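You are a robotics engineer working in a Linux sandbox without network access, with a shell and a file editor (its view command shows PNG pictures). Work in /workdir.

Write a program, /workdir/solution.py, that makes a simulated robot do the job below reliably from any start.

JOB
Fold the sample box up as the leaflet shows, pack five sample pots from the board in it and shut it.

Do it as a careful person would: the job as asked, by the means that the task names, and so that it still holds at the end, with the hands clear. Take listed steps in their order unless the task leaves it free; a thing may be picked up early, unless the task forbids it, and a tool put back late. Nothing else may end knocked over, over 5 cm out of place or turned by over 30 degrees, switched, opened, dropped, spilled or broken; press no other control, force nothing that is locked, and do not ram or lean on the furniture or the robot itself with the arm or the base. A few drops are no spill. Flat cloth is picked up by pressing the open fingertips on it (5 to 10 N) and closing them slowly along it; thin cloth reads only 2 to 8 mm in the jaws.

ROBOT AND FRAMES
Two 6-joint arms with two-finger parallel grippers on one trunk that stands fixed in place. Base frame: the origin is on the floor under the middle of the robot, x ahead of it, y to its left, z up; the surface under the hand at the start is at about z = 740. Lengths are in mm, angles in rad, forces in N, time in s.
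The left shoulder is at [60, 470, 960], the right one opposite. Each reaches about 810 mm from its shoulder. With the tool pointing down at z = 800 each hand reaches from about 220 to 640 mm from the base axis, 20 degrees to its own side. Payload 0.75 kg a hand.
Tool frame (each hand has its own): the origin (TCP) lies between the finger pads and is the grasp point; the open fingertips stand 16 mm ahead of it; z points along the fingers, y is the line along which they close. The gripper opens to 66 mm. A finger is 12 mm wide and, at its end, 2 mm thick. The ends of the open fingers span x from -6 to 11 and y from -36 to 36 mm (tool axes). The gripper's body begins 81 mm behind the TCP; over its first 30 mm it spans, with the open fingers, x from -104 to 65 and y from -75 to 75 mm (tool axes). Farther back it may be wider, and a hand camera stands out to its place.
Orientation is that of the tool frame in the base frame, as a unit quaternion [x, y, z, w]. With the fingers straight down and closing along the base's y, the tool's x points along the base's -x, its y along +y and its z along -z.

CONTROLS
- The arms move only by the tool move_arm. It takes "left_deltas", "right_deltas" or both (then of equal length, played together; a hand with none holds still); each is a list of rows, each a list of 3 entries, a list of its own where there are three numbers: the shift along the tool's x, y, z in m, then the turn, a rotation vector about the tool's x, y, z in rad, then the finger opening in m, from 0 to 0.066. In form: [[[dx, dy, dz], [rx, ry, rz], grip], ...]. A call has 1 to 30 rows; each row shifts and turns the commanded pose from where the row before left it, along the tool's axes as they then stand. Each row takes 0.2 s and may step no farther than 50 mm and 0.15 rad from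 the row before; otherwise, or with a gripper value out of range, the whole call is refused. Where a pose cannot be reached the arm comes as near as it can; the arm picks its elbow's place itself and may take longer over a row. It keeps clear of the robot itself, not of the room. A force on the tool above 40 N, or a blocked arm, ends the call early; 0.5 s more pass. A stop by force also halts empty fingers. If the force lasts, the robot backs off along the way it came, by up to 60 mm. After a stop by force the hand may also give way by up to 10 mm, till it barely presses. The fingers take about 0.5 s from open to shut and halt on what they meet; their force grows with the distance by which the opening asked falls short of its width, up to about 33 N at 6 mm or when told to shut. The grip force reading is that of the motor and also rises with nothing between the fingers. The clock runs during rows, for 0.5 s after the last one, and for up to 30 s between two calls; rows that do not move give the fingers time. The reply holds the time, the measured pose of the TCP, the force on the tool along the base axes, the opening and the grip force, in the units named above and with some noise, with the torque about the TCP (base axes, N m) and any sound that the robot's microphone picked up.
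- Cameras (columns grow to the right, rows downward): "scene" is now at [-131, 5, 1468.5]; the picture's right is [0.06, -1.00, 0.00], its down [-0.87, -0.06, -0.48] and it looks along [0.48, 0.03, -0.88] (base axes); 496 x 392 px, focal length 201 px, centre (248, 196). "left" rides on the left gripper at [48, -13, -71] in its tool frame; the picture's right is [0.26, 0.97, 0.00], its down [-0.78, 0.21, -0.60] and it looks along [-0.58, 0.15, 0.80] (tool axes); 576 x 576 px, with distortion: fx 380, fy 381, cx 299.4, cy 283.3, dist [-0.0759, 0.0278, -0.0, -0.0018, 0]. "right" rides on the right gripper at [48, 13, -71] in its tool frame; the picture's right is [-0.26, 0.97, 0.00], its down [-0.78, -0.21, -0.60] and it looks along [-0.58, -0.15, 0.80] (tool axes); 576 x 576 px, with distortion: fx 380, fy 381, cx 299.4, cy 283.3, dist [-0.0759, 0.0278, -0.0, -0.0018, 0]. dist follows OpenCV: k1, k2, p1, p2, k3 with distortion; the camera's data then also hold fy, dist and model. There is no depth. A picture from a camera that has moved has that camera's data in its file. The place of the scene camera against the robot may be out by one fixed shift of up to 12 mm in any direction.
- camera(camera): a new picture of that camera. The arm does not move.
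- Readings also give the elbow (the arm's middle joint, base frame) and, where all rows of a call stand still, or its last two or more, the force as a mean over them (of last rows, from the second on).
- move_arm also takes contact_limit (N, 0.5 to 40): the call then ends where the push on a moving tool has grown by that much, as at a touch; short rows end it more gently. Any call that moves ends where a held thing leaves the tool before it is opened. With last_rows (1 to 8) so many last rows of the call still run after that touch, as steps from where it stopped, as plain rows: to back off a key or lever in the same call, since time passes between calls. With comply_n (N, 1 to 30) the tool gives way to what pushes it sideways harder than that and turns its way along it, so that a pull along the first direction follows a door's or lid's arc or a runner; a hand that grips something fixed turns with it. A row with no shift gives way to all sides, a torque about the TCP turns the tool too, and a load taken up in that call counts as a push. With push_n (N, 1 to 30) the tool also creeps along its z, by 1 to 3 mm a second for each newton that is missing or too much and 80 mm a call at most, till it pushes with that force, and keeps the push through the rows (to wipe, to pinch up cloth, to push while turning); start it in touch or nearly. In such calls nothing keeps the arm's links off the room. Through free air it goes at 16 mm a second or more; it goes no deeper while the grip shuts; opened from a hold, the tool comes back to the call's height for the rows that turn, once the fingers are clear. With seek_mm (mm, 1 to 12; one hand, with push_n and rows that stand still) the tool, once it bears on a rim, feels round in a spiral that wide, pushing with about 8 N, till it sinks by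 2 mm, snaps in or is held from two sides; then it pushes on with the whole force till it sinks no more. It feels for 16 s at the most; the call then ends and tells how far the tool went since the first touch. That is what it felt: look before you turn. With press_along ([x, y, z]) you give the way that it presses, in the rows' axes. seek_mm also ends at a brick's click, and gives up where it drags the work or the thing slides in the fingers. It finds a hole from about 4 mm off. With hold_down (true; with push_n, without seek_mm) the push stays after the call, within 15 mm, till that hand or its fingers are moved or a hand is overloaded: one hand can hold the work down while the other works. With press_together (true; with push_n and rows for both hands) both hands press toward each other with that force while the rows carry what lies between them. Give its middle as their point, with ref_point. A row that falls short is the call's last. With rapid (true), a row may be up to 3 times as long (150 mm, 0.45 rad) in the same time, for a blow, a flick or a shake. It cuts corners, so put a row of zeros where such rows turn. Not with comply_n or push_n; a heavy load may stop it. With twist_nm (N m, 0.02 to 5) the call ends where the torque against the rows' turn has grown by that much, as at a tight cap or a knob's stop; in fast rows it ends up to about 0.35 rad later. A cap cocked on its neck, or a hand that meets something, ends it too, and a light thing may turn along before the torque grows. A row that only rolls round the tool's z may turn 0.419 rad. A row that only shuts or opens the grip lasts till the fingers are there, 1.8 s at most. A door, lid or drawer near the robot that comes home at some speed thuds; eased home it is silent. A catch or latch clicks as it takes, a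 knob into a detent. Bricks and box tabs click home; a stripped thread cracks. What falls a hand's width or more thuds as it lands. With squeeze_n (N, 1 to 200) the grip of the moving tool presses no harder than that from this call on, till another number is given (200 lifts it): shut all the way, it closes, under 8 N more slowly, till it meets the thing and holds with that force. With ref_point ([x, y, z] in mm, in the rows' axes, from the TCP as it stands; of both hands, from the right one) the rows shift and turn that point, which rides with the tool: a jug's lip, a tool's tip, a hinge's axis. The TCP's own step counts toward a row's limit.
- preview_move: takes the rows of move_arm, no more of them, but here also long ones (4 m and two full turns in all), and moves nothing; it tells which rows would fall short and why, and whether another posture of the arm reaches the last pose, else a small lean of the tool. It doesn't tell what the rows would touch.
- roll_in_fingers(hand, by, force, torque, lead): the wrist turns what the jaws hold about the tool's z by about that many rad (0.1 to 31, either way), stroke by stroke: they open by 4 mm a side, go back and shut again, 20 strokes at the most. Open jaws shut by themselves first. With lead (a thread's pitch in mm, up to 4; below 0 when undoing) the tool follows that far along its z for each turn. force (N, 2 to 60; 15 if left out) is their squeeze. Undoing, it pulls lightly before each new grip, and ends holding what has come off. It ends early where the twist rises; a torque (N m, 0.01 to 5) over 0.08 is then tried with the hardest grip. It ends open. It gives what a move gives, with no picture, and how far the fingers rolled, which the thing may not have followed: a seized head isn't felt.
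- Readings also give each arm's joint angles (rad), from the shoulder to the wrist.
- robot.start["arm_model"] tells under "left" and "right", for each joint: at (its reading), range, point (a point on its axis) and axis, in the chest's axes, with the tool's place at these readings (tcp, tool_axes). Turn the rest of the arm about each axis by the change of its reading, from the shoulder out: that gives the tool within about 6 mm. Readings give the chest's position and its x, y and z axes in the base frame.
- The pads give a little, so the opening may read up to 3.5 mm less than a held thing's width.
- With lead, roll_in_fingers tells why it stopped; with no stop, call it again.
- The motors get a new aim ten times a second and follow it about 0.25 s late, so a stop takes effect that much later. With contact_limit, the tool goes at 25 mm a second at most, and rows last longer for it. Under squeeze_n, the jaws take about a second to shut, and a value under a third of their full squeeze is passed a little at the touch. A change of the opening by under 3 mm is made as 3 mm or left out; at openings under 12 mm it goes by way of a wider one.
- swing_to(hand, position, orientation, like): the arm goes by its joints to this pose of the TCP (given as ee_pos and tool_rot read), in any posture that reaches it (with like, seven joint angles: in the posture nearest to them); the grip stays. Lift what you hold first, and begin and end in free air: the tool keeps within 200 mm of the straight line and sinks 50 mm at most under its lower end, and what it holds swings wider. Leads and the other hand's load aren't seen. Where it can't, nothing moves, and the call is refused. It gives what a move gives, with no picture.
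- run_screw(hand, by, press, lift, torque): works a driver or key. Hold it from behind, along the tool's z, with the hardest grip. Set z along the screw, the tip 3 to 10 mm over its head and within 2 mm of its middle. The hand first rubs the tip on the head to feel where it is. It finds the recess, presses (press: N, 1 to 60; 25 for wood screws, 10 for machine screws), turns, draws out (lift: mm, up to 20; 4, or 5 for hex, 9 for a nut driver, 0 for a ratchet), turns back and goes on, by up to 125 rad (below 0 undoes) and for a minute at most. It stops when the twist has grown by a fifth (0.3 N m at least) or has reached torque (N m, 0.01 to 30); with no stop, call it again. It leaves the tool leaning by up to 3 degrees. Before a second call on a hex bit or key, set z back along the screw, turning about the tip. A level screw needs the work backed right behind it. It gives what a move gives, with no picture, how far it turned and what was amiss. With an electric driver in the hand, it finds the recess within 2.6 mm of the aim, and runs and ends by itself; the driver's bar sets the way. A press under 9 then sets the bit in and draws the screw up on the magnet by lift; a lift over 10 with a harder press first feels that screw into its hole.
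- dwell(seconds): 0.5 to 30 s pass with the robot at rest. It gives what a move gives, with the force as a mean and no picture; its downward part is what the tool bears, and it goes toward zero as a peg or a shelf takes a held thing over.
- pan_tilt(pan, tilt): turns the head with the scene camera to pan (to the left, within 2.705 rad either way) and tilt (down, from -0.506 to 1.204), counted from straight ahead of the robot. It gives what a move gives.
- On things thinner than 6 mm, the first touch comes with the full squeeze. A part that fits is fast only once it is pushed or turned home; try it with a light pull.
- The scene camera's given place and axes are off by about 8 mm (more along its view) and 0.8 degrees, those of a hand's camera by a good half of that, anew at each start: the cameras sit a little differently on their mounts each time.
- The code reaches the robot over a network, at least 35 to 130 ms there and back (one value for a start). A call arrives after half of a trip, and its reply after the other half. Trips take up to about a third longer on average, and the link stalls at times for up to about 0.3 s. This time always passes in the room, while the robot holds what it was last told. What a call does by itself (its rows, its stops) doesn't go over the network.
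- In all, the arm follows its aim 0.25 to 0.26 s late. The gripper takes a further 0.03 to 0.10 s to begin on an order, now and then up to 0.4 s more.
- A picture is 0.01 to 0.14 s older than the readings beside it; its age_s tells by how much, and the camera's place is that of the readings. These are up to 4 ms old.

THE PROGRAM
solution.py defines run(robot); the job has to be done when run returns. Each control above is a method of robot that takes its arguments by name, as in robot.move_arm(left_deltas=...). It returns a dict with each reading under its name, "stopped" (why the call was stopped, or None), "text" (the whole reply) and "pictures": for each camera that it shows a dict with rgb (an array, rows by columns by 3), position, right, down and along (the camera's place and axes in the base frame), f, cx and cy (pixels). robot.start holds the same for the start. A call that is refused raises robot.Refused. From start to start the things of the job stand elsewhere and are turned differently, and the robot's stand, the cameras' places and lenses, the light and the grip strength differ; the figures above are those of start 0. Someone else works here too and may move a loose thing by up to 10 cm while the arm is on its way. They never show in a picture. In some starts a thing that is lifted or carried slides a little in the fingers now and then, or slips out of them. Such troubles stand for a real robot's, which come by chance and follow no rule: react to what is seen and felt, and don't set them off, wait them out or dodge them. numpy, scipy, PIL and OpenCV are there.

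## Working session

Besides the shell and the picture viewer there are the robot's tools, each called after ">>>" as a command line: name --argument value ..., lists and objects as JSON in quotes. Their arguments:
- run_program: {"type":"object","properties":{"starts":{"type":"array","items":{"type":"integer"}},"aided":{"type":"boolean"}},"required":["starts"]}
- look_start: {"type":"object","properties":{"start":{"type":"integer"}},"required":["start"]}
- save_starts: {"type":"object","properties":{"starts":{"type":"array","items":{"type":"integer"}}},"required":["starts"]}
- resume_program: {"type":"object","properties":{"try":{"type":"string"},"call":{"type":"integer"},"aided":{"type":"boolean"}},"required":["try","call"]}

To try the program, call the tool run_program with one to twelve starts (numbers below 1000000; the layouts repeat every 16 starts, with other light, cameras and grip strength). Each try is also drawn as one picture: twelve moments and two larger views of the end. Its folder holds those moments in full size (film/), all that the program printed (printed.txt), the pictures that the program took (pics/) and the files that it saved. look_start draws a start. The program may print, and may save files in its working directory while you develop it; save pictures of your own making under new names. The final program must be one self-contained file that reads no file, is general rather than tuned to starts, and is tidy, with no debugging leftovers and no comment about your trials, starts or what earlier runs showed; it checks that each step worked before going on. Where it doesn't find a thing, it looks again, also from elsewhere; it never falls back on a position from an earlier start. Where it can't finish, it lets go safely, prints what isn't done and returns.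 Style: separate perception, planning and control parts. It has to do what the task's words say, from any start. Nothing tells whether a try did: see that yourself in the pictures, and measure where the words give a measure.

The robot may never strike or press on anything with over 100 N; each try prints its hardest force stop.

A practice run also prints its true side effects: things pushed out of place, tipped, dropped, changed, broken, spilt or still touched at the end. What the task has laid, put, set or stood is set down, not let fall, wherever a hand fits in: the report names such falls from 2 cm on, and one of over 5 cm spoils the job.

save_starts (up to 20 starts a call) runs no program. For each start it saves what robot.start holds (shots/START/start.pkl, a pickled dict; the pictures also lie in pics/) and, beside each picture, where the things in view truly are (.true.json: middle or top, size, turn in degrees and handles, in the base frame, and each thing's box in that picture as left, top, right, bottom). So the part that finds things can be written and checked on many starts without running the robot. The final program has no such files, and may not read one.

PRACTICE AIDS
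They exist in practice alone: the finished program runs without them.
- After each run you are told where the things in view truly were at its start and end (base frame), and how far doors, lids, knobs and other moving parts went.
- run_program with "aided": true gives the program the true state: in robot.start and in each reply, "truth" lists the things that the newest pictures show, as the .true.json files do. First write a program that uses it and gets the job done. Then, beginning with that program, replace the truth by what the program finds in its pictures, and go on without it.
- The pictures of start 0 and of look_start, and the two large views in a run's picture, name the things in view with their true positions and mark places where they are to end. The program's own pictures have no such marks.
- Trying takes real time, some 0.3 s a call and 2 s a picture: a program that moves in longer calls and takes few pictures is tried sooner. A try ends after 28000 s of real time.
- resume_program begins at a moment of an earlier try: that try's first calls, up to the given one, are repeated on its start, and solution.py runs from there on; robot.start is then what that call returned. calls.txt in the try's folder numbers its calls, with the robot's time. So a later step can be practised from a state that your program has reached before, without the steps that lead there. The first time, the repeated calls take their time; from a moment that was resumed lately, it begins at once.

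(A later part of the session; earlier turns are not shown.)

```bash
cd /workdir && wc -l src/*.py solution.py && cmp solution.py tmp/final_v20_validated.py && echo same && cat src/e_job.py
```

```text
   505 src/a_base.py
   535 src/b_vision.py
   985 src/c_plan.py
   173 src/d_control.py
   658 src/e_job.py
  2761 solution.py
  5617 total
same


# ======================================================================================================================
# The job: looking after the world
# ======================================================================================================================

WELL_SEEN, SEEN, FEW_EDGES, MOVED = 0.6, 0.45, 60, 15.0


class Astray(Trouble):
    """A thing is not where it was; nothing has been touched."""


class NoPot(Astray):
    """There is no pot where one was seen."""


class Bench:
    """Keeps the picture of the world up to date, and moves the hands about in it."""

    def __init__(self, robot):
        self.rig, self.world, self.false_alarm = Rig(robot), None, False

    def travel(self, hand, joints, grip, laden=False):
        rig = self.rig
        route = plan_travel(hand, rig.joints(hand), joints, max(grip, rig.gap(hand)), self.world,
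                            rig.balls(OTHER[hand]), laden)
        if not rig.follow_joints(hand, route, grip, carrying=laden):
            raise Trouble(f'the {hand} arm was stopped on its way: {rig.reading["stopped"]}')

    def park(self, hand):
        if np.abs(self.rig.joints(hand) - park_joints(hand))[:3].max() > 0.1:
            self.travel(hand, park_joints(hand), self.rig.servo[hand].grip)

    def reach(self, hand, stroke, laden=False):
        """Travels to where a stroke begins."""
        joints = solve_arm(hand, stroke.tcp[0] - self.rig.calibration[hand].shift, stroke.rot[0])
        self.travel(hand, joints, stroke.grip[0], laden)
        self.rig.regain_step(hand)

    def withdraw(self, hand):
        """Wherever a hand is at work, it opens a little and draws back along its fingers."""
        rig = self.rig
        now, gap = rig.pose(hand), rig.gap(hand)
        if now.tip[0, 2] < TABLE_Z + 180 and now.rot[0, 2, 2] < 0:
            gaps = np.minimum(gap + np.array([3, 6, 10, 14, 18]), FULL_GAP)
            opened = replace(now[[0] * 5], gap=gaps, grip=gaps).shifted(vectors(0, 0, [0, 1, 2, 3, 4]))
            away = opened + opened.onward(80 * unit(Z - now.rot[0, :, 2]), 12)
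            rig.follow(hand, away[:max(1, np.argmin(np.r_[rig.within_reach(hand, away), False]))])
        rig.regain_step(hand)

    def view(self, hand, points, distance, taken=()):
        rig = self.rig
        joints = plan_view(hand, rig.calibration[hand].seat, points, distance, self.world, rig.balls(OTHER[hand]),
                           rig.joints(hand), taken)
        if joints is None:
            raise Trouble(f'the {hand} camera cannot be brought over the place')
        self.travel(hand, joints, FULL_GAP)
        return rig.picture(hand)

    def survey(self):
        """Finds all things, and calibrates arms and cameras on the flat blank, which must lie still meanwhile."""
        rig = self.rig
        for hand in HANDS:
            rig.regain_step(hand)
            rig.follow_joints(hand, park_joints(hand)[None], FULL_GAP)
        for pan in (None, None, 0.25, -0.2, 0.0):
            if pan is not None:
                rig.call('pan_tilt', pan=pan, tilt=1.05)
            rig.forget_calibration()
            scene = rig.picture('scene')
            blank = find_blank(scene)
            self.world = blank and find_world(scene, blank.box)
            if self.world and self.calibrate_on(blank, scene):
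                scene = rig.picture('scene')
                box, share = fit_box(scene, blank.box, ())
                self.note('survey', share, apart(box, blank.box))
                self.world = find_world(scene, blank.box)
                if self.world and share > SEEN and apart(box, blank.box) < 5:
                    return
        raise Trouble('the blank and the board are not to be found')

    def calibrate_on(self, blank, scene):
        views = [scene]
        for hand in HANDS:
            taken = []
            for distance in (330, 260, 260, 300):
                view = self.view(hand, blank.box.rim(50), distance, taken)
                if not taken:
                    find_mount(view)
                taken.append(view)
                if match_view(view, blank, self.world.fixtures()) > WELL_SEEN:
                    views.append(view)
                    calibrate(views, blank)
            self.park(hand)
            self.note('views', len(views))
            if sum(view.camera == hand for view in views) < 3:
                return False
        return True

    def sight(self, view, box, reach=0, sweep=0, in_doubt=(), held=()):
        screens = [*self.world.screens(), *held]
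        return find_box(view, box, screens, reach, sweep, in_doubt) if reach else fit_box(view, box, screens)

    def look(self, in_doubt=(), guesses=({},)):
        """Finds the box anew, and the angles of the panels in doubt, or else which guess at its angles is the best.

        Gives the last view and the box as seen in it."""
        def seek(view, reach, sweep):
            found = [self.sight(view, self.world.box.bent(angles), reach, sweep, in_doubt) for angles in guesses]
            return *max(found, key=lambda entry: entry[1]), np.array([share for _, share in found])

        hand = min(HANDS, key=lambda hand: np.linalg.norm(SHOULDER[hand] - self.world.box.frame.origin))
        taken, sights, votes = [], [], 0
        self.park(OTHER[hand])
        while len(sights) < (3 if in_doubt or len(guesses) > 1 else 1):
            missed = len(taken) - len(sights)
            if missed > 3:
                raise Trouble('the box is not to be seen as it should be')
            if missed % 2 and not sights:
                self.park(hand)
                box, share, _ = seek(self.rig.picture('scene'), 130 * (missed + 1) / 2, 60 * missed)
                self.world = self.world.at(box.place) if share > SEEN else self.world
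            taken.append(self.view(hand, self.world.box.rim(50), 350, taken))
            box, share, shares = seek(taken[-1], 54, 24)
            if share > WELL_SEEN - 0.04 * missed:
                sights.append((taken[-1], box))
                self.world, votes = self.world.at(box.place), votes + shares
        angles = find_angles(sights, self.world.screens(), in_doubt)
        self.world = self.world.bent({**guesses[np.argmax(votes)], **angles})
        return sights[-1]

    def pots_in_box(self, view):
        frame = self.world.box.frame
        feet = find_pots(view, frame.origin[:2], (100, 100), CARD)
        return [frame.into(foot)[:2] for foot in feet if self.world.in_box(foot)]

    def loose_pots(self, view, middle, reach):
        """The pots outside the box that the view shows near a place, but for those that the box itself would hide."""
        feet = [self.world.foot(x, y) for x, y, _ in find_pots(view, middle, reach, CARD * 2, 0.5)
                if self.world.may_stand(x, y)]
        eye, panels = view.frame().origin, self.world.box.solids().values()
        return [foot for foot in feet if not any(panel.hides(eye, foot + POT_HEIGHT * Z) for panel in panels)]

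    def watch_board(self):
        """Finds the loose pots and their board anew, if the scene shows that they have moved."""
        for hand in HANDS:
            self.park(hand)
        scene, known = self.rig.picture('scene'), self.world.pots
        pots = self.loose_pots(scene, *SEARCHED)[:len(known)]
        if known and len(pots) == len(known) and cdist(pots, known).min(1).max() > MOVED / 2:
            self.world.board = refind_board(scene, self.world.board)
            self.world.pots = [self.world.foot(x, y) for x, y, _ in pots]
            self.note('BOARD', self.world.board, cdist(pots, known).min(1))

    def take_stock(self, false_pots=()):
        """Finds the pots anew: in the box, then in the scene, then with the hands' cameras from all over the table."""
        def add(view, middle, reach):
            for foot in self.loose_pots(view, middle, reach):
                new = all(np.linalg.norm(foot - other) > POT_RADIUS for other in [*self.world.pots, *false_pots])
                if new and len(self.world.pots) + len(self.world.packed) < POT_COUNT:
                    self.world.pots.append(foot)

        packed = self.pots_in_box(self.look()[0])
        self.world = replace(self.world, pots=[], packed=packed)
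        for hand in HANDS:
            self.park(hand)
        scene = self.rig.picture('scene')
        self.world.board = refind_board(scene, self.world.board)
        add(scene, *SEARCHED)
        for x, y in [self.world.board[:2], self.world.box.place[:2], *grid((330, 560), (-200, 50, 300, 520))]:
            if len(self.world.pots) + len(self.world.packed) >= POT_COUNT:
                break
            hand = 'left' if y > 0 else 'right'
            self.park(OTHER[hand])
            add(self.view(hand, vectors(*(grid((-90, 90), (-90, 90)) + (x, y)).T, TABLE_Z), 350), (x, y), (190, 190))
        self.note('stock', len(self.world.pots), len(self.world.packed))


# ======================================================================================================================
# The job: the steps
# ======================================================================================================================

SETTING_TIME, LID_BLOCKED, HARD_PUSH, HELD_UP = 6.0, 7.5, 18.0, 8.0
ONE_CARD, DOUBLE_WALL, JAMMED, POT_HELD = (1.0, 6.0), (6.5, 17.0), 22.0, (32.0, 46.0)


class Hands(Bench):
    """Does single steps as they were planned, and feels whether they work."""

    def placed(self, plan):
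        frame = self.world.box.frame @ plan.way.frame
        return {name: stroke.placed(frame) for name, stroke in plan.way.strokes.items()}

    def confirm(self, hand, held=()):
        """From where the hand is, and past what it holds, sees that the box is still there, and just where."""
        view = self.rig.picture(hand)
        if len(Sighting(view, BoxShape(self.world.box), [*self.world.screens(), *held]).visible()) < FEW_EDGES:
            return
        box, share = self.sight(view, self.world.box, held=held)
        if share < WELL_SEEN:
            sought = self.sight(view, self.world.box, 40, 16, held=held)
            box, share = max((box, share), sought, key=lambda found: found[1])
        excused, self.false_alarm = self.false_alarm, False
        if share >= SEEN and apart(box, self.world.box) < 2 * MOVED:
            self.world = self.world.at(box.place)
        elif not excused:
            raise Astray('the box is not where it was')

    def begin(self, plan, first='descend'):
        """Brings the hands to their work, and gives the strokes for where the box is then seen to be."""
        rig, other = self.rig, OTHER[plan.hand]
        self.park(other)
        self.reach(plan.hand, self.placed(plan)[first])
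        if plan.hold:
            self.reach(other, plan.hold.shifted(70 * Z))
        self.confirm(plan.hand)
        if plan.hold:
            rig.move(other, plan.hold.shifted(70 * Z).onward(-58 * Z, 20))
            rig.press(other, plan.hold, 20)
        return self.placed(plan)

    def let_go(self, plan):
        if plan.hold:
            self.rig.move(OTHER[plan.hand], plan.hold + plan.hold.onward(70 * Z, 15))
            self.park(OTHER[plan.hand])

    def expect(self, hand, least, most, complaint):
        self.note(complaint[:14], self.rig.gap(hand))
        if not least <= self.rig.gap(hand) <= most:
            raise Trouble(complaint)

    def level(self, plan, strokes):
        """Seats one fingertip after the other; gives the strokes, turned by as much as the hand was out of level."""
        rig, hand = self.rig, plan.hand
        axis, levelled, bias = (self.world.box.frame @ plan.way.frame).rot[:, 1], strokes, 0.0
        rig.move(hand, strokes['descend'])
        for _ in range(3):
            rig.press(hand, levelled['outer seat'], SEAT_PUSH)
            before, bias = bias, -rig.touch(hand, levelled['inner seat']) / SEAT_LEVER
            self.note('seat', np.degrees(bias))
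            levelled = {name: stroke.turned(from_rotvec(bias * axis)) for name, stroke in strokes.items()}
            if abs(np.degrees(bias - before)) < SEAT_ROCK / 2:
                return levelled
        raise Trouble('the fingers do not come to stand level')

    def pump(self, plan, pinch, rock, ease):
        """Rocks from where the fingers have come to stand; tells whether they still had the edge at the end."""
        rig, hand, crease = self.rig, plan.hand, self.world.box.frame @ plan.way.frame
        rig.move(hand, pinch, squeeze_n=8)
        gap, inward = rig.gap(hand), crease.rot[:, 0]
        wider = np.clip(gap - pinch.gap[-1], -8, 8)
        slid = inward * ((rig.locate(hand, pinch.widened(wider)) - pinch.tip[-1]) @ inward)
        rig.move(hand, rock.widened(wider).shifted(slid).pushing(rock.force + firming(hand, crease)), squeeze_n=10)
        rig.wait(1.5)
        held = rig.gap(hand) > gap - 4.8
        self.note('rock', wider, rig.gap(hand) - gap, crease.into(SHOULDER[hand])[0].round(), rig.force(hand)[2])
        rig.move(hand, ease.widened(wider).shifted(slid))
        return held

    def prise(self, plan, strokes, angle):
        """Lifts a flap off the table, from the angle that it has. A lift is done again if the edge seems to slip."""
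        lifts = sum(name.startswith('pinch') for name in strokes)
        for number in range(np.searchsorted([*FLAP_LIFTS[1:], FLAP_LIFTS[-1] + 14], angle + 3), lifts):
            for _ in range(1 if number else 3):
                if self.pump(plan, *(strokes[f'{name} {number}'] for name in ('pinch', 'rock', 'ease'))):
                    break

    def fold_side(self, plan, step):
        rig, hand = self.rig, plan.hand
        strokes = self.level(plan, self.begin(plan))
        self.prise(plan, strokes, self.world.box.angles[step.panels[0]])
        rig.move(hand, strokes['fork'])
        rig.move(hand, strokes['shut'], squeeze_n=25)
        self.expect(hand, *ONE_CARD, 'the flap is not between the fingers')
        rig.move(hand, strokes['fold'])
        rig.wait(SETTING_TIME)
        self.expect(hand, *ONE_CARD, 'the flap has left the fingers')
        rig.move(hand, strokes['return'])
        rig.move(hand, strokes['part'])
        rig.press(hand, strokes['anchor'], 18)
        rig.move(hand, strokes['crease'], squeeze_n=25)
        rig.wait(SETTING_TIME)
        self.note('peak')
        rig.move(hand, strokes['leave'])

    def fold_ear(self, plan, step):
        rig, hand = self.rig, plan.hand
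        strokes = self.begin(plan)
        angle = self.world.box.angles[step.panels[0]]
        first = int(np.searchsorted([end - 25 for _, _, end, _ in EAR_SWEEPS[:-1]], angle))
        for sweep in range(first, len(EAR_SWEEPS)):
            if sweep == first:
                rig.move(hand, strokes[f'anchor {sweep}'][[0] * 3].shifted(vectors(0, 0, [75, 45, 15])))
            rig.press(hand, strokes[f'anchor {sweep}'], 16)
< truncated lines 305-339 >
...move(hand, strokes['part'])
        self.roll_over(hand, strokes)
        self.let_go(plan)

    def roll_over(self, hand, strokes):
        """Takes the inner wall down over the ears, and works it lower till its tabs click."""
        rig, clicks = self.rig, self.rig.clicks
        rig.move(hand, strokes['rear'] + strokes['roll'], squeeze_n=200)
        self.note('rolled')
        rig.move(hand, strokes['squeeze'])
        self.expect(hand, *DOUBLE_WALL, 'the inner wall has not come down')
        self.world = self.world.bent({'wall top': 80.0})
        for shears in range(1, 7):
            rig.move(hand, strokes['shear'])
            self.note('sheared', rig.gap(hand))
            rig.move(hand, strokes['regrip'])
            if shears > 2 and rig.clicks > clicks:
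                break
        rig.move(hand, strokes['leave'])
        if rig.clicks == clicks:
            raise Trouble('the tabs have not clicked')

    def fold_back(self, plan, step):
        rig, hand = self.rig, plan.hand
        strokes = self.begin(plan)
        if 'lift' in strokes:
            levelled = self.level(plan, strokes, PANELS['back wall'].frame)
            self.prise(plan, levelled, self.world.box.angles['lid flap'], PANELS['back wall'].frame)
            self.note('prised')
            rig.move(hand, levelled['lift'])
            self.note('lifted')
        else:
            rig.move(hand, strokes['descend'])
        self.bend(hand, strokes)
        self.let_go(plan)

    def fold_flap(self, plan, step):
        strokes = self.begin(plan)
        self.rig.move(plan.hand, strokes['descend'])
        self.note('entered')
        self.bend(plan.hand, strokes)

    def bend(self, hand, strokes):
        rig = self.rig
        rig.move(hand, strokes['hold'], squeeze_n=25)
        self.expect(hand, *ONE_CARD, 'the flap is not between the fingers')
        rig.move(hand, strokes['rise'])
        rig.wait(SETTING_TIME)
        self.expect(hand, *ONE_CARD, 'the flap has left the fingers')
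        rig.move(hand, strokes['sink'])
        self.note('sunk')
        rig.move(hand, strokes['leave'])
        self.note('left')

    def fold_lid(self, plan, step):
        rig, back, front = self.rig, plan.hand, plan.partner.hand
        tucking = self.begin(plan.partner)
        self.reach(back, self.placed(plan)['descend'])
        self.confirm(back)
        sweeping = self.placed(plan)
        rig.move(front, tucking['descend'])
        rig.move(back, sweeping['descend'] + sweeping['sweep'])
        self.note('swept')
        rig.move(front, tucking['around'] + tucking['take'])
        self.tuck(front, tucking)
        rig.wait(SETTING_TIME)
        rig.move(front, tucking['leave'])
        rig.move(back, sweeping['leave'])
        rig.wait(SETTING_TIME)

    def tuck(self, hand, strokes):
        """Pushes the flap in and the lid down. A flap that is felt to land on the wall is pushed farther in."""
        rig, inward = self.rig, self.world.box.frame.rot[:, 1]
        for farther in (0, 5, 8):
            rig.move(hand, (strokes['push'] + strokes['tuck']).shifted(farther * inward))
            self.note('tuck', rig.force(hand) @ self.world.box.frame.rot)
            if rig.force(hand)[2] < LID_BLOCKED:
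                rig.move(hand, strokes['slip'] + strokes['press'])
                self.note('press', rig.force(hand) @ self.world.box.frame.rot)
                if rig.force(hand)[2] < 1.5 * LID_BLOCKED:
                    return
            rig.move(hand, strokes['slip'][-1] + strokes['take'][[-1] * 4])
        raise Trouble('the flap does not go in behind the front wall')

    def slide(self, plan, places):
        """Takes hold of the box and moves it through these places."""
        rig, hand = self.rig, plan.hand
        strokes = self.begin(plan)
        home = self.world.box.frame.inverse()
        rig.move(hand, strokes['descend'])
        if plan.way.touching:
            rig.move(hand, strokes['hold'], squeeze_n=25)
            self.expect(hand, *ONE_CARD, 'the wall is not between the fingers')
            held = strokes['hold'][-1].shifted(2 * Z)
        else:
            rig.press(hand, strokes['hold'], 12)
            held = strokes['hold']
        path = [held.placed(on_table(place) @ home) for place in places[1:]]
        path = sum(path[1:], path[0])
        if not plan.way.touching:
            path = path.pushing(6 * unit(np.diff(path.tip, axis=0, prepend=held.tip)) - 12 * Z)
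        self.world = self.world.at(places[len(places) // 2])
        rig.move(hand, path)
        self.world = self.world.at(places[-1])
        rig.move(hand, self.placed(plan)['leave'])

    def spot_pot(self, hand, foot):
        """Where the pot truly stands that is expected at this foot, or None."""
        seen = find_pots(self.rig.picture(hand), foot[:2], (24, 24), foot[2] - TABLE_Z)
        return seen[0] if seen else None

    def lower(self, hand, pose, height, **options):
        """Comes straight down to a pose from this height, slowly at the end; tells whether the hand got there."""
        way = pose.shifted(height * Z).onward((10 - height) * Z, 18) + pose.shifted(10 * Z).onward(-10 * Z, 3.5)
        arrived = self.rig.follow(hand, way, **options)
        self.note('lowered', self.rig.locate(hand, pose) - pose.tip[-1], self.rig.force(hand)[2])
        return arrived and self.rig.locate(hand, pose)[2] < pose.tip[-1, 2] + HELD_UP

    def pick(self, plan):
        """Looks for the pot from above and again from close by, and takes it; gives the place where it stood."""
        rig, hand = self.rig, plan.hand
        self.park(OTHER[hand])
        self.reach(hand, plan.pick.shifted(plan.start + HOVER * Z))
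        foot = self.spot_pot(hand, plan.start)
        if foot is None:
            raise NoPot('a pot is not where it was')
        self.note('pot', foot - plan.start)
        pick = plan.pick.shifted(foot)
        rig.move(hand, pick.shifted(HOVER * Z).onward((NEAR - HOVER) * Z, 20))
        again = self.spot_pot(hand, foot)
        self.note('again', *([] if again is None else [again - foot]))
        if again is None or np.linalg.norm(again - foot) > MOVED / 2:
            raise Astray('a pot has moved')
        if not self.lower(hand, pick, NEAR):
            raise Trouble('the fingers have come down on something')
        self.world = self.world.without(plan.start)
        rig.move(hand, pick.shut()[[0] * 5], squeeze_n=15)
        self.expect(hand, *POT_HELD, 'the pot is not between the fingers')
        return foot

    def release(self, hand, pose):
        self.rig.move(hand, pose[[0] * 3] + pose.onward(HOVER * Z, 20))

    def put_back(self, hand, home):
        self.rig.wait(1)
        if self.rig.gap(hand) > POT_HELD[0]:
            self.reach(hand, home.shut().shifted(HOVER * Z), laden=True)
            self.lower(hand, home.shut().shifted(-2 * Z), HOVER, carrying=True)
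            self.release(hand, home)

    def carry(self, plan):
        """A pot that cannot be taken to its goal is put back."""
        rig, hand, box, held = self.rig, plan.hand, self.world.box, plan.place.shut()
        home, goal = plan.pick.shifted(self.pick(plan)), plan.goal
        try:
            rig.move(hand, home.shut().onward(HOVER * Z, 16), carrying=True)
            self.reach(hand, held.shifted(goal + HOVER * Z), laden=True)
            if self.world.in_box(goal):
                self.confirm(hand, [pot_solid(goal + HOVER * Z, 4)])
                goal = self.world.box.frame.out(box.frame.into(goal))
            self.expect(hand, *POT_HELD, 'the pot has slipped')
            if not self.lower(hand, held.shifted(goal - 2 * Z), HOVER, carrying=True):
                rig.move(hand, held.shifted(goal + HOVER * Z))
                raise Trouble('the pot has come down on something')
        except Trouble:
            self.put_back(hand, home)
            raise
        self.release(hand, plan.place.shifted(goal))
        foot = self.spot_pot(hand, goal)
        if foot is None:
            raise Trouble('the pot does not stand where it was put')
        self.note('stands', foot - goal)
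        if self.world.in_box(foot):
            self.world.packed.append(self.world.box.frame.into(foot)[:2])
        else:
            self.world.pots.append(foot)


# ======================================================================================================================
# The job: order, checks and second tries
# ======================================================================================================================

MOST_TROUBLES = 25


class Job(Hands):
    def __init__(self, robot):
        super().__init__(robot)
        self.done, self.spent, self.snags, self.troubles = set(), [], [], 0

    def work(self):
        self.survey()
        self.fold(FOLDING, PACKING + CLOSING)
        self.pack()
        self.fold(CLOSING)

    def left_undone(self):
        return [step.name for step in sum(FOLDING + PACKING + CLOSING, []) if step.name not in self.done]

    def agenda(self, groups):
        left = [[step for step in group if step.name not in self.done] for group in groups]
        return [group for group in left if group]

    def fold(self, groups, later=()):
        """Works through groups of steps; those of one group may come in any order.

        A lid that seems shut after some trouble is pressed home once more."""
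        while self.agenda(groups):
            plan = step = None
            try:
                plan, step = self.next_step(self.agenda([*groups, *later]))
                before = self.world.box
                self.mark_before(plan, step)
                getattr(self, 'fold_' + step.kind)(plan, step)
                self.check(step)
            except Trouble as trouble:
                if plan is None or isinstance(trouble, Astray):
                    self.recover(trouble)
                    continue
                self.spent.append(plan.way)
                self.recover(trouble, step.doubts(), step.guesses())
                if not step.holds(self.world.box) or (step.kind == 'lid' and not step.holds(before)):
                    continue
            self.done.add(step.name)
            self.mark(step.name)

    def check(self, step):
        """Sees that the panels have stayed where the step has taken them. A lid that is shut hides the pots."""
        before, self.world = self.world.box, self.world.bent(step.result)
        view, seen = self.look()
        if step.kind in ('back', 'flap'):
            angles = find_angles([(view, seen)], self.world.screens(), step.doubts())
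            seen, self.world = seen.bent(angles), self.world.bent(angles)
        if step.kind == 'lid':
            seen = seen.bent({'lid': 0.0} if len(self.pots_in_box(view)) > 1
                             else find_angles([(view, seen)], (), {'lid': 112}))
        self.note('seen', *[seen.angles[name] for name in step.panels])
        if not step.holds(seen) or apart(seen, before) > 2 * MOVED:
            raise Trouble(f'the {step.name} may not have stayed')

    def pack(self):
        """Packs the pots, where the lid is to be shut if the box can be taken there, and counts them."""
        false_pots, placed = [], False
        while 'pots' not in self.done:
            plan = None
            try:
                self.take_stock(false_pots)
                if len(self.world.packed) >= POT_COUNT:
                    self.done.add('pots')
                elif not placed:
                    placed = True
                    self.move_box(PACKING + CLOSING)
                self.mark('before pots')
                while len(self.world.packed) < POT_COUNT:
                    plan = plan_packing(self.world)
                    if plan is None:
                        false_pots, placed = [], False
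                        raise Trouble('no pot is in sight and in reach')
                    self.carry(plan)
            except Trouble as trouble:
                if isinstance(trouble, NoPot):
                    false_pots = false_pots[-1:] + [plan.start]
                self.recover(trouble)
        self.mark('pots')

    def recover(self, trouble, in_doubt=(), guesses=({},)):
        """Takes the hands away and finds the box anew; gives up when there has been too much trouble."""
        while True:
            self.note('TROUBLE', str(trouble))
            self.troubles += 1
            if self.troubles > MOST_TROUBLES:
                raise trouble
            try:
                for hand in HANDS:
                    self.withdraw(hand)
                before = self.world.box
                self.look(in_doubt, guesses)
                self.false_alarm = isinstance(trouble, Astray) and apart(before, self.world.box) < MOVED / 2
                self.note('found', *[self.world.box.angles[name] for name in [*in_doubt, *guesses[0]]])
                return
            except Trouble as more:
                trouble = more

    def fresh_plan(self, ways):
        """A way that has failed is taken again only if no other will do."""
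        fresh = [way for way in ways if way not in self.spent]
        return choose(fresh or ways, self.world, AMPLE - 5) or choose(ways, self.world)

    def next_step(self, agenda):
        """A plan for one of the steps that are due, after moving the box if that makes room for it."""
        for least in (GOOD_ROOM, -np.inf):
            plans = [(self.fresh_plan(step.ways(self.world.box)), step) for step in agenda[0]]
            plans = [(plan, step) for plan, step in plans if plan and plan.merit >= least]
            if plans:
                return max(plans, key=lambda entry: entry[0].merit)
            self.move_box(agenda)
        raise Trouble(f'the {agenda[0][0].name} cannot be reached')

    def move_box(self, agenda):
        self.watch_board()
        path = plan_station(self.world, agenda, self.snags)
        self.note('station', *([] if path is None else [path[-1]]))
        while path is not None and len(path) > 1:
            plan, part = plan_slide(self.world, path, self.spent)
            if not plan:
                return
            self.spent.append(plan.way)
            self.slide(plan, part)
            self.spent.pop()
            self.look()
            if apart(self.world.box, self.world.box.at(part[-1])) > 3 * MOVED:
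                self.snags.append(part[np.argmin(place_gaps(part, self.world.box.place)):][:4][-1])
                raise Trouble('the box has not followed the hand')
            path = path[len(part) - 1:]

    def stand_clear(self):
        for move, hand in itertools.product((self.withdraw, self.park), HANDS) if self.world else ():
            with contextlib.suppress(Trouble):
                move(hand)


def run(robot):
    job = Job(robot)
    try:
        job.work()
    except Trouble as trouble:
        print(f'Giving up: {trouble}. Not done: {", ".join(job.left_undone())}.')
    finally:
        job.stand_clear()
```

```bash
cd /workdir && sed -n 1,330p src/c_plan.py
```

```text
# ======================================================================================================================
# Planning: room for the arms
# ======================================================================================================================

WRIST_REACH, BODY_MARGIN, HAND_MARGIN, FINGER_MARGIN, AMPLE = 597.0, 8.0, 14.0, 2.0, 20.0


def joint_room(joints):
    """For each posture, how far it is from the ends of the arm's range, in mm at the hand."""
    ends = np.minimum(joints - JOINT_RANGE[:, 0], JOINT_RANGE[:, 1] - joints).min(-1)
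    upper = np.linalg.norm(UPPER_ARM)
    bend = joints[..., 2] - np.arctan2(UPPER_ARM[0], UPPER_ARM[2])
    stretch = np.sqrt(upper ** 2 + FOREARM ** 2 + 2 * upper * FOREARM * np.cos(bend))
    return np.minimum(200 * (ends - 0.09), WRIST_REACH - stretch)


def ball_room(balls, world, touching=(), leading=()):
    """For each posture, the mm that hand and forearm have to spare, but for panels that they touch or lead along."""
    clear = np.where(ON_FINGER, np.inf, balls[..., 2] - TABLE_Z - CARD)
    for solid in world.fixtures():
        clear = np.minimum(clear, solid.distance(balls))
    near = np.full_like(clear, np.inf)
    for name, solid in [*world.box.raised_solids().items(), *enumerate(world.contents())]:
        if name not in leading:
            near = np.minimum(near, np.where(ON_FINGER & (name in touching), np.inf, solid.distance(balls)))
    clear, near = clear - BALL_RADII, near - BALL_RADII
    return np.where(ON_FINGER, 3 * (np.minimum(clear, near) - FINGER_MARGIN),
                    np.minimum(clear - BODY_MARGIN, 3 * (near - 2 * FINGER_MARGIN))).min(-1)


def room_between(balls, others):
    """For each posture of one arm, the mm to spare from all the postures of the other."""
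    centres, radii = others.reshape(-1, 3), np.tile(BALL_RADII, others[..., 0, 0].size)
    gaps = np.min([cKDTree(centres[radii == radius]).query(balls)[0] - radius for radius in np.unique(radii)], axis=0)
    return (gaps - BALL_RADII).min(-1) - HAND_MARGIN


def park_joints(hand):
    waist = 40.0 if hand == 'left' else 0.0
    return solve_arm(hand, SHOULDER[hand] + vectors(200 * cosd(waist), 200 * sind(waist), 80), hand_rot(waist + 90))


def plan_travel(hand, start, goal, gap, world, others, laden=False):
    """Joint angles along a free way between two postures, lifting the arm as far as needed."""
    def spare(joints):
        arm = Arm(hand, joints)
        balls = arm.balls(gap)
        rooms = [ball_room(balls, world), room_between(balls, others)]
        if laden:
            solids = [TABLE, *world.fixtures(), *world.box.solids().values()]
            rooms += [solid.distance(arm.tcp + arm.rot @ PADS) - 1.5 * POT_RADIUS for solid in solids]
        return np.min(rooms, axis=0)

    def least_spare(postures):
        return spare(polyline(postures, 0.06)).min()

    def way_out(joints):
        options = joints + grid((-0.2, 0, 0.2), (0, -0.15, -0.3), (-0.3, 0, 0.3), [0], [0], [0])
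        options = options[joint_room(options) >= min(joint_room(joints), 0)]
        return max(options, key=lambda option: (min(least_spare([joints, option]), needed), spare(option[None])[0]))

    def lifting(first, last):
        lifts = sorted(itertools.product((0, 0.12, 0.25, 0.4, 0.6), repeat=2), key=sum)
        drawn_in = [np.r_[end[0], park_joints(hand)[1:3], end[3:]] for end in (first, last)]
        for middle, (one, other) in itertools.product(([], drawn_in), lifts):
            yield [first, first - one * np.eye(6)[1], *middle, last - other * np.eye(6)[1], last]

    def routes():
        yield from lifting(start, goal)
        for route in lifting(way_out(start), way_out(goal)):
            yield [start, *route, goal]

    at_ends = spare(np.array([start, goal])).min()
    for needed in (min(6.0, at_ends - 1), min(0.0, at_ends - 3)):
        for route in routes():
            if least_spare(route) >= needed:
                return polyline(route, 0.17)[1:]
    raise Trouble(f'there is no free way for the {hand} arm')


def leaning(hand, points, lean, roll):
    """Fingers down, the wrist leaning toward the arm's shoulder."""
    x, y, _ = np.moveaxis(SHOULDER[hand] - points, -1, 0)
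    return hand_rot(np.degrees(np.arctan2(y, x)), lean) @ turn(2, roll)


def plan_view(hand, seat, points, distance, world, others, near, taken=()):
    """A posture in which the hand's camera sees most of these points, from another side than in the views taken."""
    target = points.mean(0)
    lean, roll, factor = grid(np.arange(-30, 46, 7.5), np.arange(-180, 180, 15.0), [0.8, 1.0, 1.25]).T
    rots = leaning(hand, target, lean, roll)
    along = rots @ seat.rot[:, 2]
    tcps = target - along * (distance * factor)[:, None] - rots @ seat.origin
    joints = solve_arm(hand, tcps, rots)
    rays = unit((points - tcps[:, None]) @ rots - seat.origin)
    fingers = hand_balls(FULL_GAP)[BALL_SIDES != 0] - seat.origin
    hidden = ((fingers ** 2).sum(-1) - (rays @ fingers.T) ** 2 < (HAND_BALLS[BALL_SIDES != 0, 3] + 3) ** 2).any(-1)
    seen = ~hidden & (np.abs(rays @ seat.rot[:, :2]).max(-1) < 0.7 * rays @ seat.rot[:, 2])
    merit = (80 * seen.mean(-1) - 60 * np.hypot(along[:, 0], along[:, 1]) ** 2 - 50 * np.abs(factor - 1)
             - 4 * np.abs(joints - near).max(-1))
    for view in taken:
        merit += 25 * np.minimum(np.linalg.norm(rots[:, :, 0] - view.carrier().rot[:, 0], axis=-1), 1.4)
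    reachable = np.flatnonzero(joint_room(joints) > 5)
    balls = Arm(hand, joints[reachable]).balls(FULL_GAP)
    free = reachable[(ball_room(balls, world) > 12) & (room_between(balls, others) > 10)
                     & (balls[..., 2].min(-1) > TABLE_Z + 70)]
    return joints[free[np.argmax(merit[free])]] if len(free) else None


# ======================================================================================================================
# Planning: the strokes of each step, in the frame of the box
# ======================================================================================================================

@dataclass(eq=False)
class Way:
    """One way to do a step: named strokes, the panels that the fingers touch, and the panel angles passed through."""
    strokes: dict
    touching: tuple = ()
    stages: tuple = ({},)
    held_on: tuple = ()
    cost: float = 0.0
    frame: Frame = field(default_factory=lambda: Frame.flat(0, 0, 0))
    leading: tuple = ()
    partners: tuple = ()

    def __post_init__(self):
        self.outline = sum((s[np.unique(np.linspace(0, len(s) - 1, 4).astype(int))] for s in self.strokes.values()),
                           next(iter(self.strokes.values()))[0]).placed(self.frame)


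@dataclass
class Plan:
    """A way and the hand that takes it; for the other hand, a pose that holds the box down or a plan of its own."""
    way: Way
    hand: str
    merit: float
    hold: Stroke = None
    partner: 'Plan' = None


def on_flap(radius, angle, inward=0.0):
    """In the frame of a crease, a point of its flap."""
    return vectors(-radius * cosd(angle) + inward * sind(angle), 0,
                   CARD / 2 + radius * sind(angle) + inward * cosd(angle))


def level_tilt(gap, clear=0.0):
    """The tilt at which one finger stands on the card and the other is so far off the table."""
    return -np.degrees(np.arcsin((CARD - clear) / gap))


def seating(flip, lean, beyond=6.0):
    """One finger comes down on the table beyond a flap's edge, and the hand rocks onto the other, behind the crease."""
    outer = vectors(BEHIND - FULL_GAP, 0, 0)
    rots = hand_rot(0, level_tilt(FULL_GAP) + np.array([-SEAT_ROCK, 0, SEAT_ROCK, SEAT_ROCK]), lean, flip)
    above = np.r_[vectors(-beyond, 0, [75, 45, 22, 12, 7]), ramp([-beyond, 0, 7], 7 * Z, 4)]
    return {'descend': Stroke.of_tip(outer + above, rots[0], FULL_GAP, -flip),
            'outer seat': Stroke.of_tip(outer, rots[0], FULL_GAP, -flip),
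            'inner seat': Stroke.of_tip(vectors(BEHIND, 0, CARD), rots[1:], FULL_GAP, flip, force=-SEAT_PUSH * Z)}


def pumping(length, flip, lean, lifts):
    """The outer finger takes the flap by its edge, and the hand rocks on the inner one to lift it.

    The flap keeps a part of each lift, so that the next one, from the next of these angles, takes it higher."""
    strokes = {}
    for number, start in enumerate(lifts):
        anchors = vectors((4 if number else BEHIND) - np.interp(RISES, [4, 22], [0, 2]), 0, CARD)
        to_edge = on_flap(length, start + RISES, -CARD / 2) - anchors
        slopes, width = np.degrees(np.arctan2(to_edge[:, 2], -to_edge[:, 0])), np.linalg.norm(to_edge, axis=1)
        tilts = slopes - slopes[0] + level_tilt(width[0], TIP_CLEAR + start / 15)
        gaps = width * cosd(slopes - tilts)
        closing = np.r_[FULL_GAP, ramp(FULL_GAP, gaps[0], 5), [gaps[0]] * 3]
        opening = np.minimum(gaps[-1] + 3 + 5 * np.arange(9), FULL_GAP)
        skimming = hand_rot(0, level_tilt(closing, TIP_CLEAR + (start + closing - gaps[0]) / 15), lean, flip)
        pinch = Stroke.of_tip(anchors[0], skimming, closing, flip,
                              np.where(closing > gaps[0], closing, gaps[0] - OVERCLOSE), (3, 0, -15.5))
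        rock = Stroke.of_tip(anchors, hand_rot(0, tilts, lean, flip), gaps, flip, gaps[0] - OVERCLOSE / 2, (3, 0, -19))
        ease = Stroke.of_tip(anchors[-1], hand_rot(0, np.linspace(tilts[-1], 2, 9), lean, flip), opening, flip)
        strokes.update({f'pinch {number}': pinch, f'rock {number}': rock,
                        f'ease {number}': (rock[[-1, -1]] + ease).pushing(LIGHT_PUSH)})
    return strokes


def firming(hand, crease):
    """The force to add through a rock: an arm that lifts an edge toward itself tends to lose its footing."""
    away = np.clip(0.15 + 3 * unit(crease.into(SHOULDER[hand]))[0], 0, 1)
    return away * vectors(5, 0, np.interp(RISES, [22, 36], [-6, 0])) @ crease.rot.T


def forking(length, flip, lean):
    """From the end of the prising, one finger goes under the lifted flap, the other comes down on it, and they shut."""
    tilt, gap, depth = -30.0, 34.0, 20.0
    upward, across = vectors(sind(tilt), 0, cosd(tilt)), vectors(cosd(tilt), 0, -sind(tilt))
    beside = on_flap(length, 19, -CARD / 2) - 3 * across
    under = beside - upward * (beside[2] - 3) / upward[2]
    share, rot = np.linspace(0, 1, 9)[1:], hand_rot(0, tilt, lean, flip)
    fork = Stroke.of_tip(np.linspace(vectors(4 - FULL_GAP, 0, 9), under, 9)[1:],
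                         hand_rot(0, 4 + (tilt - 4) * share, lean, flip),
                         FULL_GAP + (gap - FULL_GAP) * share ** 2, -flip)
    inner = on_flap(length - depth, np.array([28, 28, 39, 50, 60, 60, 60]), CARD / 2)
    meet = Stroke.of_tip(np.linspace(under + across * gap, inner[0], 6)[1:-1], rot, np.linspace(gap, 14, 6)[1:-1], flip)
    shut = Stroke.of_tip(inner, rot, [14, 14, 10, 6, CARD, CARD, CARD], flip, [14, 14, 10, 6, 0, 0, 0])
    return {'fork': fork, 'shut': meet + shut}, length - depth


def swinging(radius, start, end, flip, lean, gap=0.0):
    angles = ramp(start, end, 6)
    return Stroke.of_tip(on_flap(radius, angles), hand_rot(0, angles - 90, lean, flip), gap)


def creasing(start, behind, points, flip, lean):
    """With a standing flap between the fingers, one goes down behind it; the other presses it over by these points."""
    anchor = vectors(behind, 0, CARD)
    over = Stroke.of_tip(anchor + 10 * Z, hand_rot(0, 3, lean, flip), FULL_GAP, flip)
    to_flap = np.r_[vectors([-64], 0, [3]), points - anchor]
    gaps, tilts = np.linalg.norm(to_flap, axis=1), np.degrees(np.arctan2(to_flap[:, 2], -to_flap[:, 0]))
    crease = Stroke.of_tip(anchor, hand_rot(0, tilts, lean, flip), gaps, flip, force=-18 * Z)
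    part = Stroke.of_tip(np.linspace(start, anchor + 10 * Z, 7)[1:],
                         hand_rot(0, np.linspace(-15, 3, 7)[1:], lean, flip),
                         np.minimum(np.linspace(0, 80, 7)[1:], FULL_GAP), flip)
    back = replace(crease, grip=gaps + 4)[np.r_[-1, len(gaps) - 1:0:-2]].pushing(LIGHT_PUSH)
    return {'part': part, 'anchor': over.shifted(-10 * Z), 'crease': crease,
            'leave': back + over + over.onward(70 * Z, 20)}


SEAT_ROCK, SEAT_PUSH, SEAT_LEVER, TIP_CLEAR, BEHIND = 2.2, 12.0, 56.0, 0.4, 7.0
PUMP, OVERCLOSE, SWING, SIDE_PEAK, EAR_PEAK, LIGHT_PUSH = 43.0, 11.0, 128.0, 158.0, 147.0, -10 * Z
FLAP_LIFTS, RISES = (0, 17), np.r_[np.linspace(0, 2.1, 5), 3, 4.5, ramp(4.5, PUMP, 3.5)]
LEANS = (0, -12, 12, -24, 24)


def rest_angle(peak):
    """Where a crease springs back to."""
    return 0.65 * (peak - 11)


@functools.cache
def side_ways(name):
    """Ways to fold a side wall up from the table."""
    panel, angles, ways = PANELS[name], ramp(70, SIDE_PEAK, 8), []
    points = np.r_[vectors([-14], 0, [17]), on_flap(np.linspace(24, 30, len(angles)), angles, -CARD / 2)]
    for along, flip, lean in itertools.product((0, -22, 22), (1, -1), LEANS):
        fork, radius = forking(panel.length, flip, lean)
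        strokes = {**seating(flip, lean), **pumping(panel.length, flip, lean, FLAP_LIFTS), **fork,
                   'fold': swinging(radius, 60, SWING, flip, lean),
                   'return': swinging(radius, SWING, rest_angle(SWING), flip, lean),
                   **creasing(on_flap(radius, rest_angle(SWING)), 46, points, flip, lean)}
        ways.append(Way(strokes, (name,), ({name: 60}, {name: SWING}), (), abs(along) / 8 + lean ** 2 / 45,
                        panel.frame @ Frame.flat(0, along, 0)))
    return tuple(ways)


@functools.cache
def ear_ways(name):
    """One finger stands inside the ear, and the other comes round it from outside and takes the ear along.

    The first sweep keeps the finger flat on the ear, so that it cannot push the side wall over and jam the ear."""
    ear, side = PANELS[name], PANELS[PANELS[name].parent]
    outward, onward = -side.frame.rot[:, 0], -ear.frame.rot[:, 0]
    corner, push = vectors(side.crease[0], ear.crease[1], CARD), -16 * Z

    def beside_ear(radius, angle, clear):
        radius, angle, clear = (np.reshape(value, (-1, 1)) for value in (radius, angle, clear))
        return (corner + radius * (cosd(angle) * onward - sind(angle) * outward)
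                + clear * (sind(angle) * onward + cosd(angle) * outward))

    def sweeping(radius, start, end, least, flip):
        angles = np.r_[[start] * 3, ramp(start, end, 7)]
        anchor = beside_ear(radius, end, -CARD / 2)[0]
        outer = beside_ear(np.maximum(radius * cosd(end - angles), least), angles,
                           np.r_[28, 20, 13, np.linspace(7, 0, len(angles) - 3)])
        x, y, _ = (anchor - outer).T
        gaps = np.minimum(np.hypot(x, y), FULL_GAP)
        rots = hand_rot(np.degrees(np.arctan2(y, x)), np.interp(gaps, [5, 40], [0, 4]), 0, flip)
        return Stroke.of_tip(anchor, rots, gaps, flip)

    ways = []
    for flip in (1, -1):
        sweeps = [sweeping(*sweep, flip) for sweep in EAR_SWEEPS]
        strokes = {'descend': sweeps[0][[0] * 3].shifted(vectors(0, 0, [75, 45, 15]))}
        for number, (sweep, onward_sweep) in enumerate(zip(sweeps, sweeps[1:] + [None])):
            back = sweep[[-1, -1, -2, -3, -4, -5, -6, -8, -10, 1, 0, 0]].pushing(LIGHT_PUSH)
            if onward_sweep:
                ends = sweep[0] + onward_sweep[0]
                rots = Slerp([0, 4], Rotation.from_matrix(ends.rot))(range(5)).as_matrix()
                above = Stroke.of_tip(np.linspace(*ends.tip, 5) + 10 * Z, rots, FULL_GAP, flip)
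            else:
                above = back.onward(70 * Z, 18).pushing(0)
            strokes.update({f'anchor {number}': sweep[0], f'return {number}': back + above,
                            f'sweep {number}': (sweep + sweep[[-1] * 2].shut()).pushing(push)})
        ways.append(Way(strokes, (name, ear.parent), tuple({name: angle} for angle in (0, 60, EAR_PEAK))))
    return tuple(ways)


EAR_SWEEPS = ((47, 0, 56, 26), (40, 26, 110, 30), (50, 58, EAR_PEAK, 30))
FRONT = ('front wall', 'wall top', 'inner wall', 'left front ear', 'right front ear')
SIDES = ('left side', 'right side')
LID = ('back wall', 'lid', 'left lid wing', 'right lid wing', 'lid flap')
ROLLED, TWIST_TILT = dict.fromkeys(FRONT + SIDES, 90.0), -52.0


def raising(flip, lean):
    """The edge of the inner wall is bent up a little; the outer finger goes under it and lifts the front wall by it.

    The finger keeps to a circle that holds the three panels taut."""
    def outer(points, tilts=-45):
        return Stroke.of_tip(points, hand_rot(0, tilts, lean, flip), FULL_GAP, -flip)

    bending = {**seating(flip, lean),
               **pumping(PANELS['wall top'].length + PANELS['inner wall'].length, flip, lean, FLAP_LIFTS[:1])}
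    under = (outer(np.linspace((-109, 0, 6), (-111, 0, 5), 8), np.linspace(-4, -45, 8))
             + outer(polyline([(-105, 0, 5), (-99, 0, 5.5), (-87, 0, 9)], 6.5)))
    slopes, sink = ramp(1, 86, 5), outer(on_flap(88, ramp(86, 27, 9)))
    return {**{name: stroke.shifted(-PANELS['front wall'].length * X) for name, stroke in bending.items()},
            'stand': under + outer(on_flap(np.interp(slopes, [15, 86], [87, 90]), slopes)), 'sink': sink,
            'enter': sink[[-1] * 4].shifted(np.outer([-70, -45, -20, 0], sink.rot[-1, :, 2]))}


def twisting(flip, lean):
    """The fingers hold inner wall and wall top flat between them, so that only the crease at their tips can give."""
    wall, tilt = TWIST_TILT + 90, TWIST_TILT
    hinge, rot = on_flap(PANELS['front wall'].length, wall), hand_rot(0, tilt, lean, flip)
    gaps, tilts = np.r_[ramp(44, 6, 7), 3, 3, 3], ramp(tilt, tilt + 90, 6)
    insert = Stroke.of_tip(on_flap(ramp(86, PANELS['front wall'].length, 8), wall), rot, 44)
    twist = Stroke.of_tip(hinge, hand_rot(0, tilts, lean, flip), CARD, 0, 0)
    shares = np.linspace(0, 1, 9)[1:]
    part = Stroke.of_tip(on_flap(49 - 4 * shares, wall, -CARD / 2 - 6 * shares),
```

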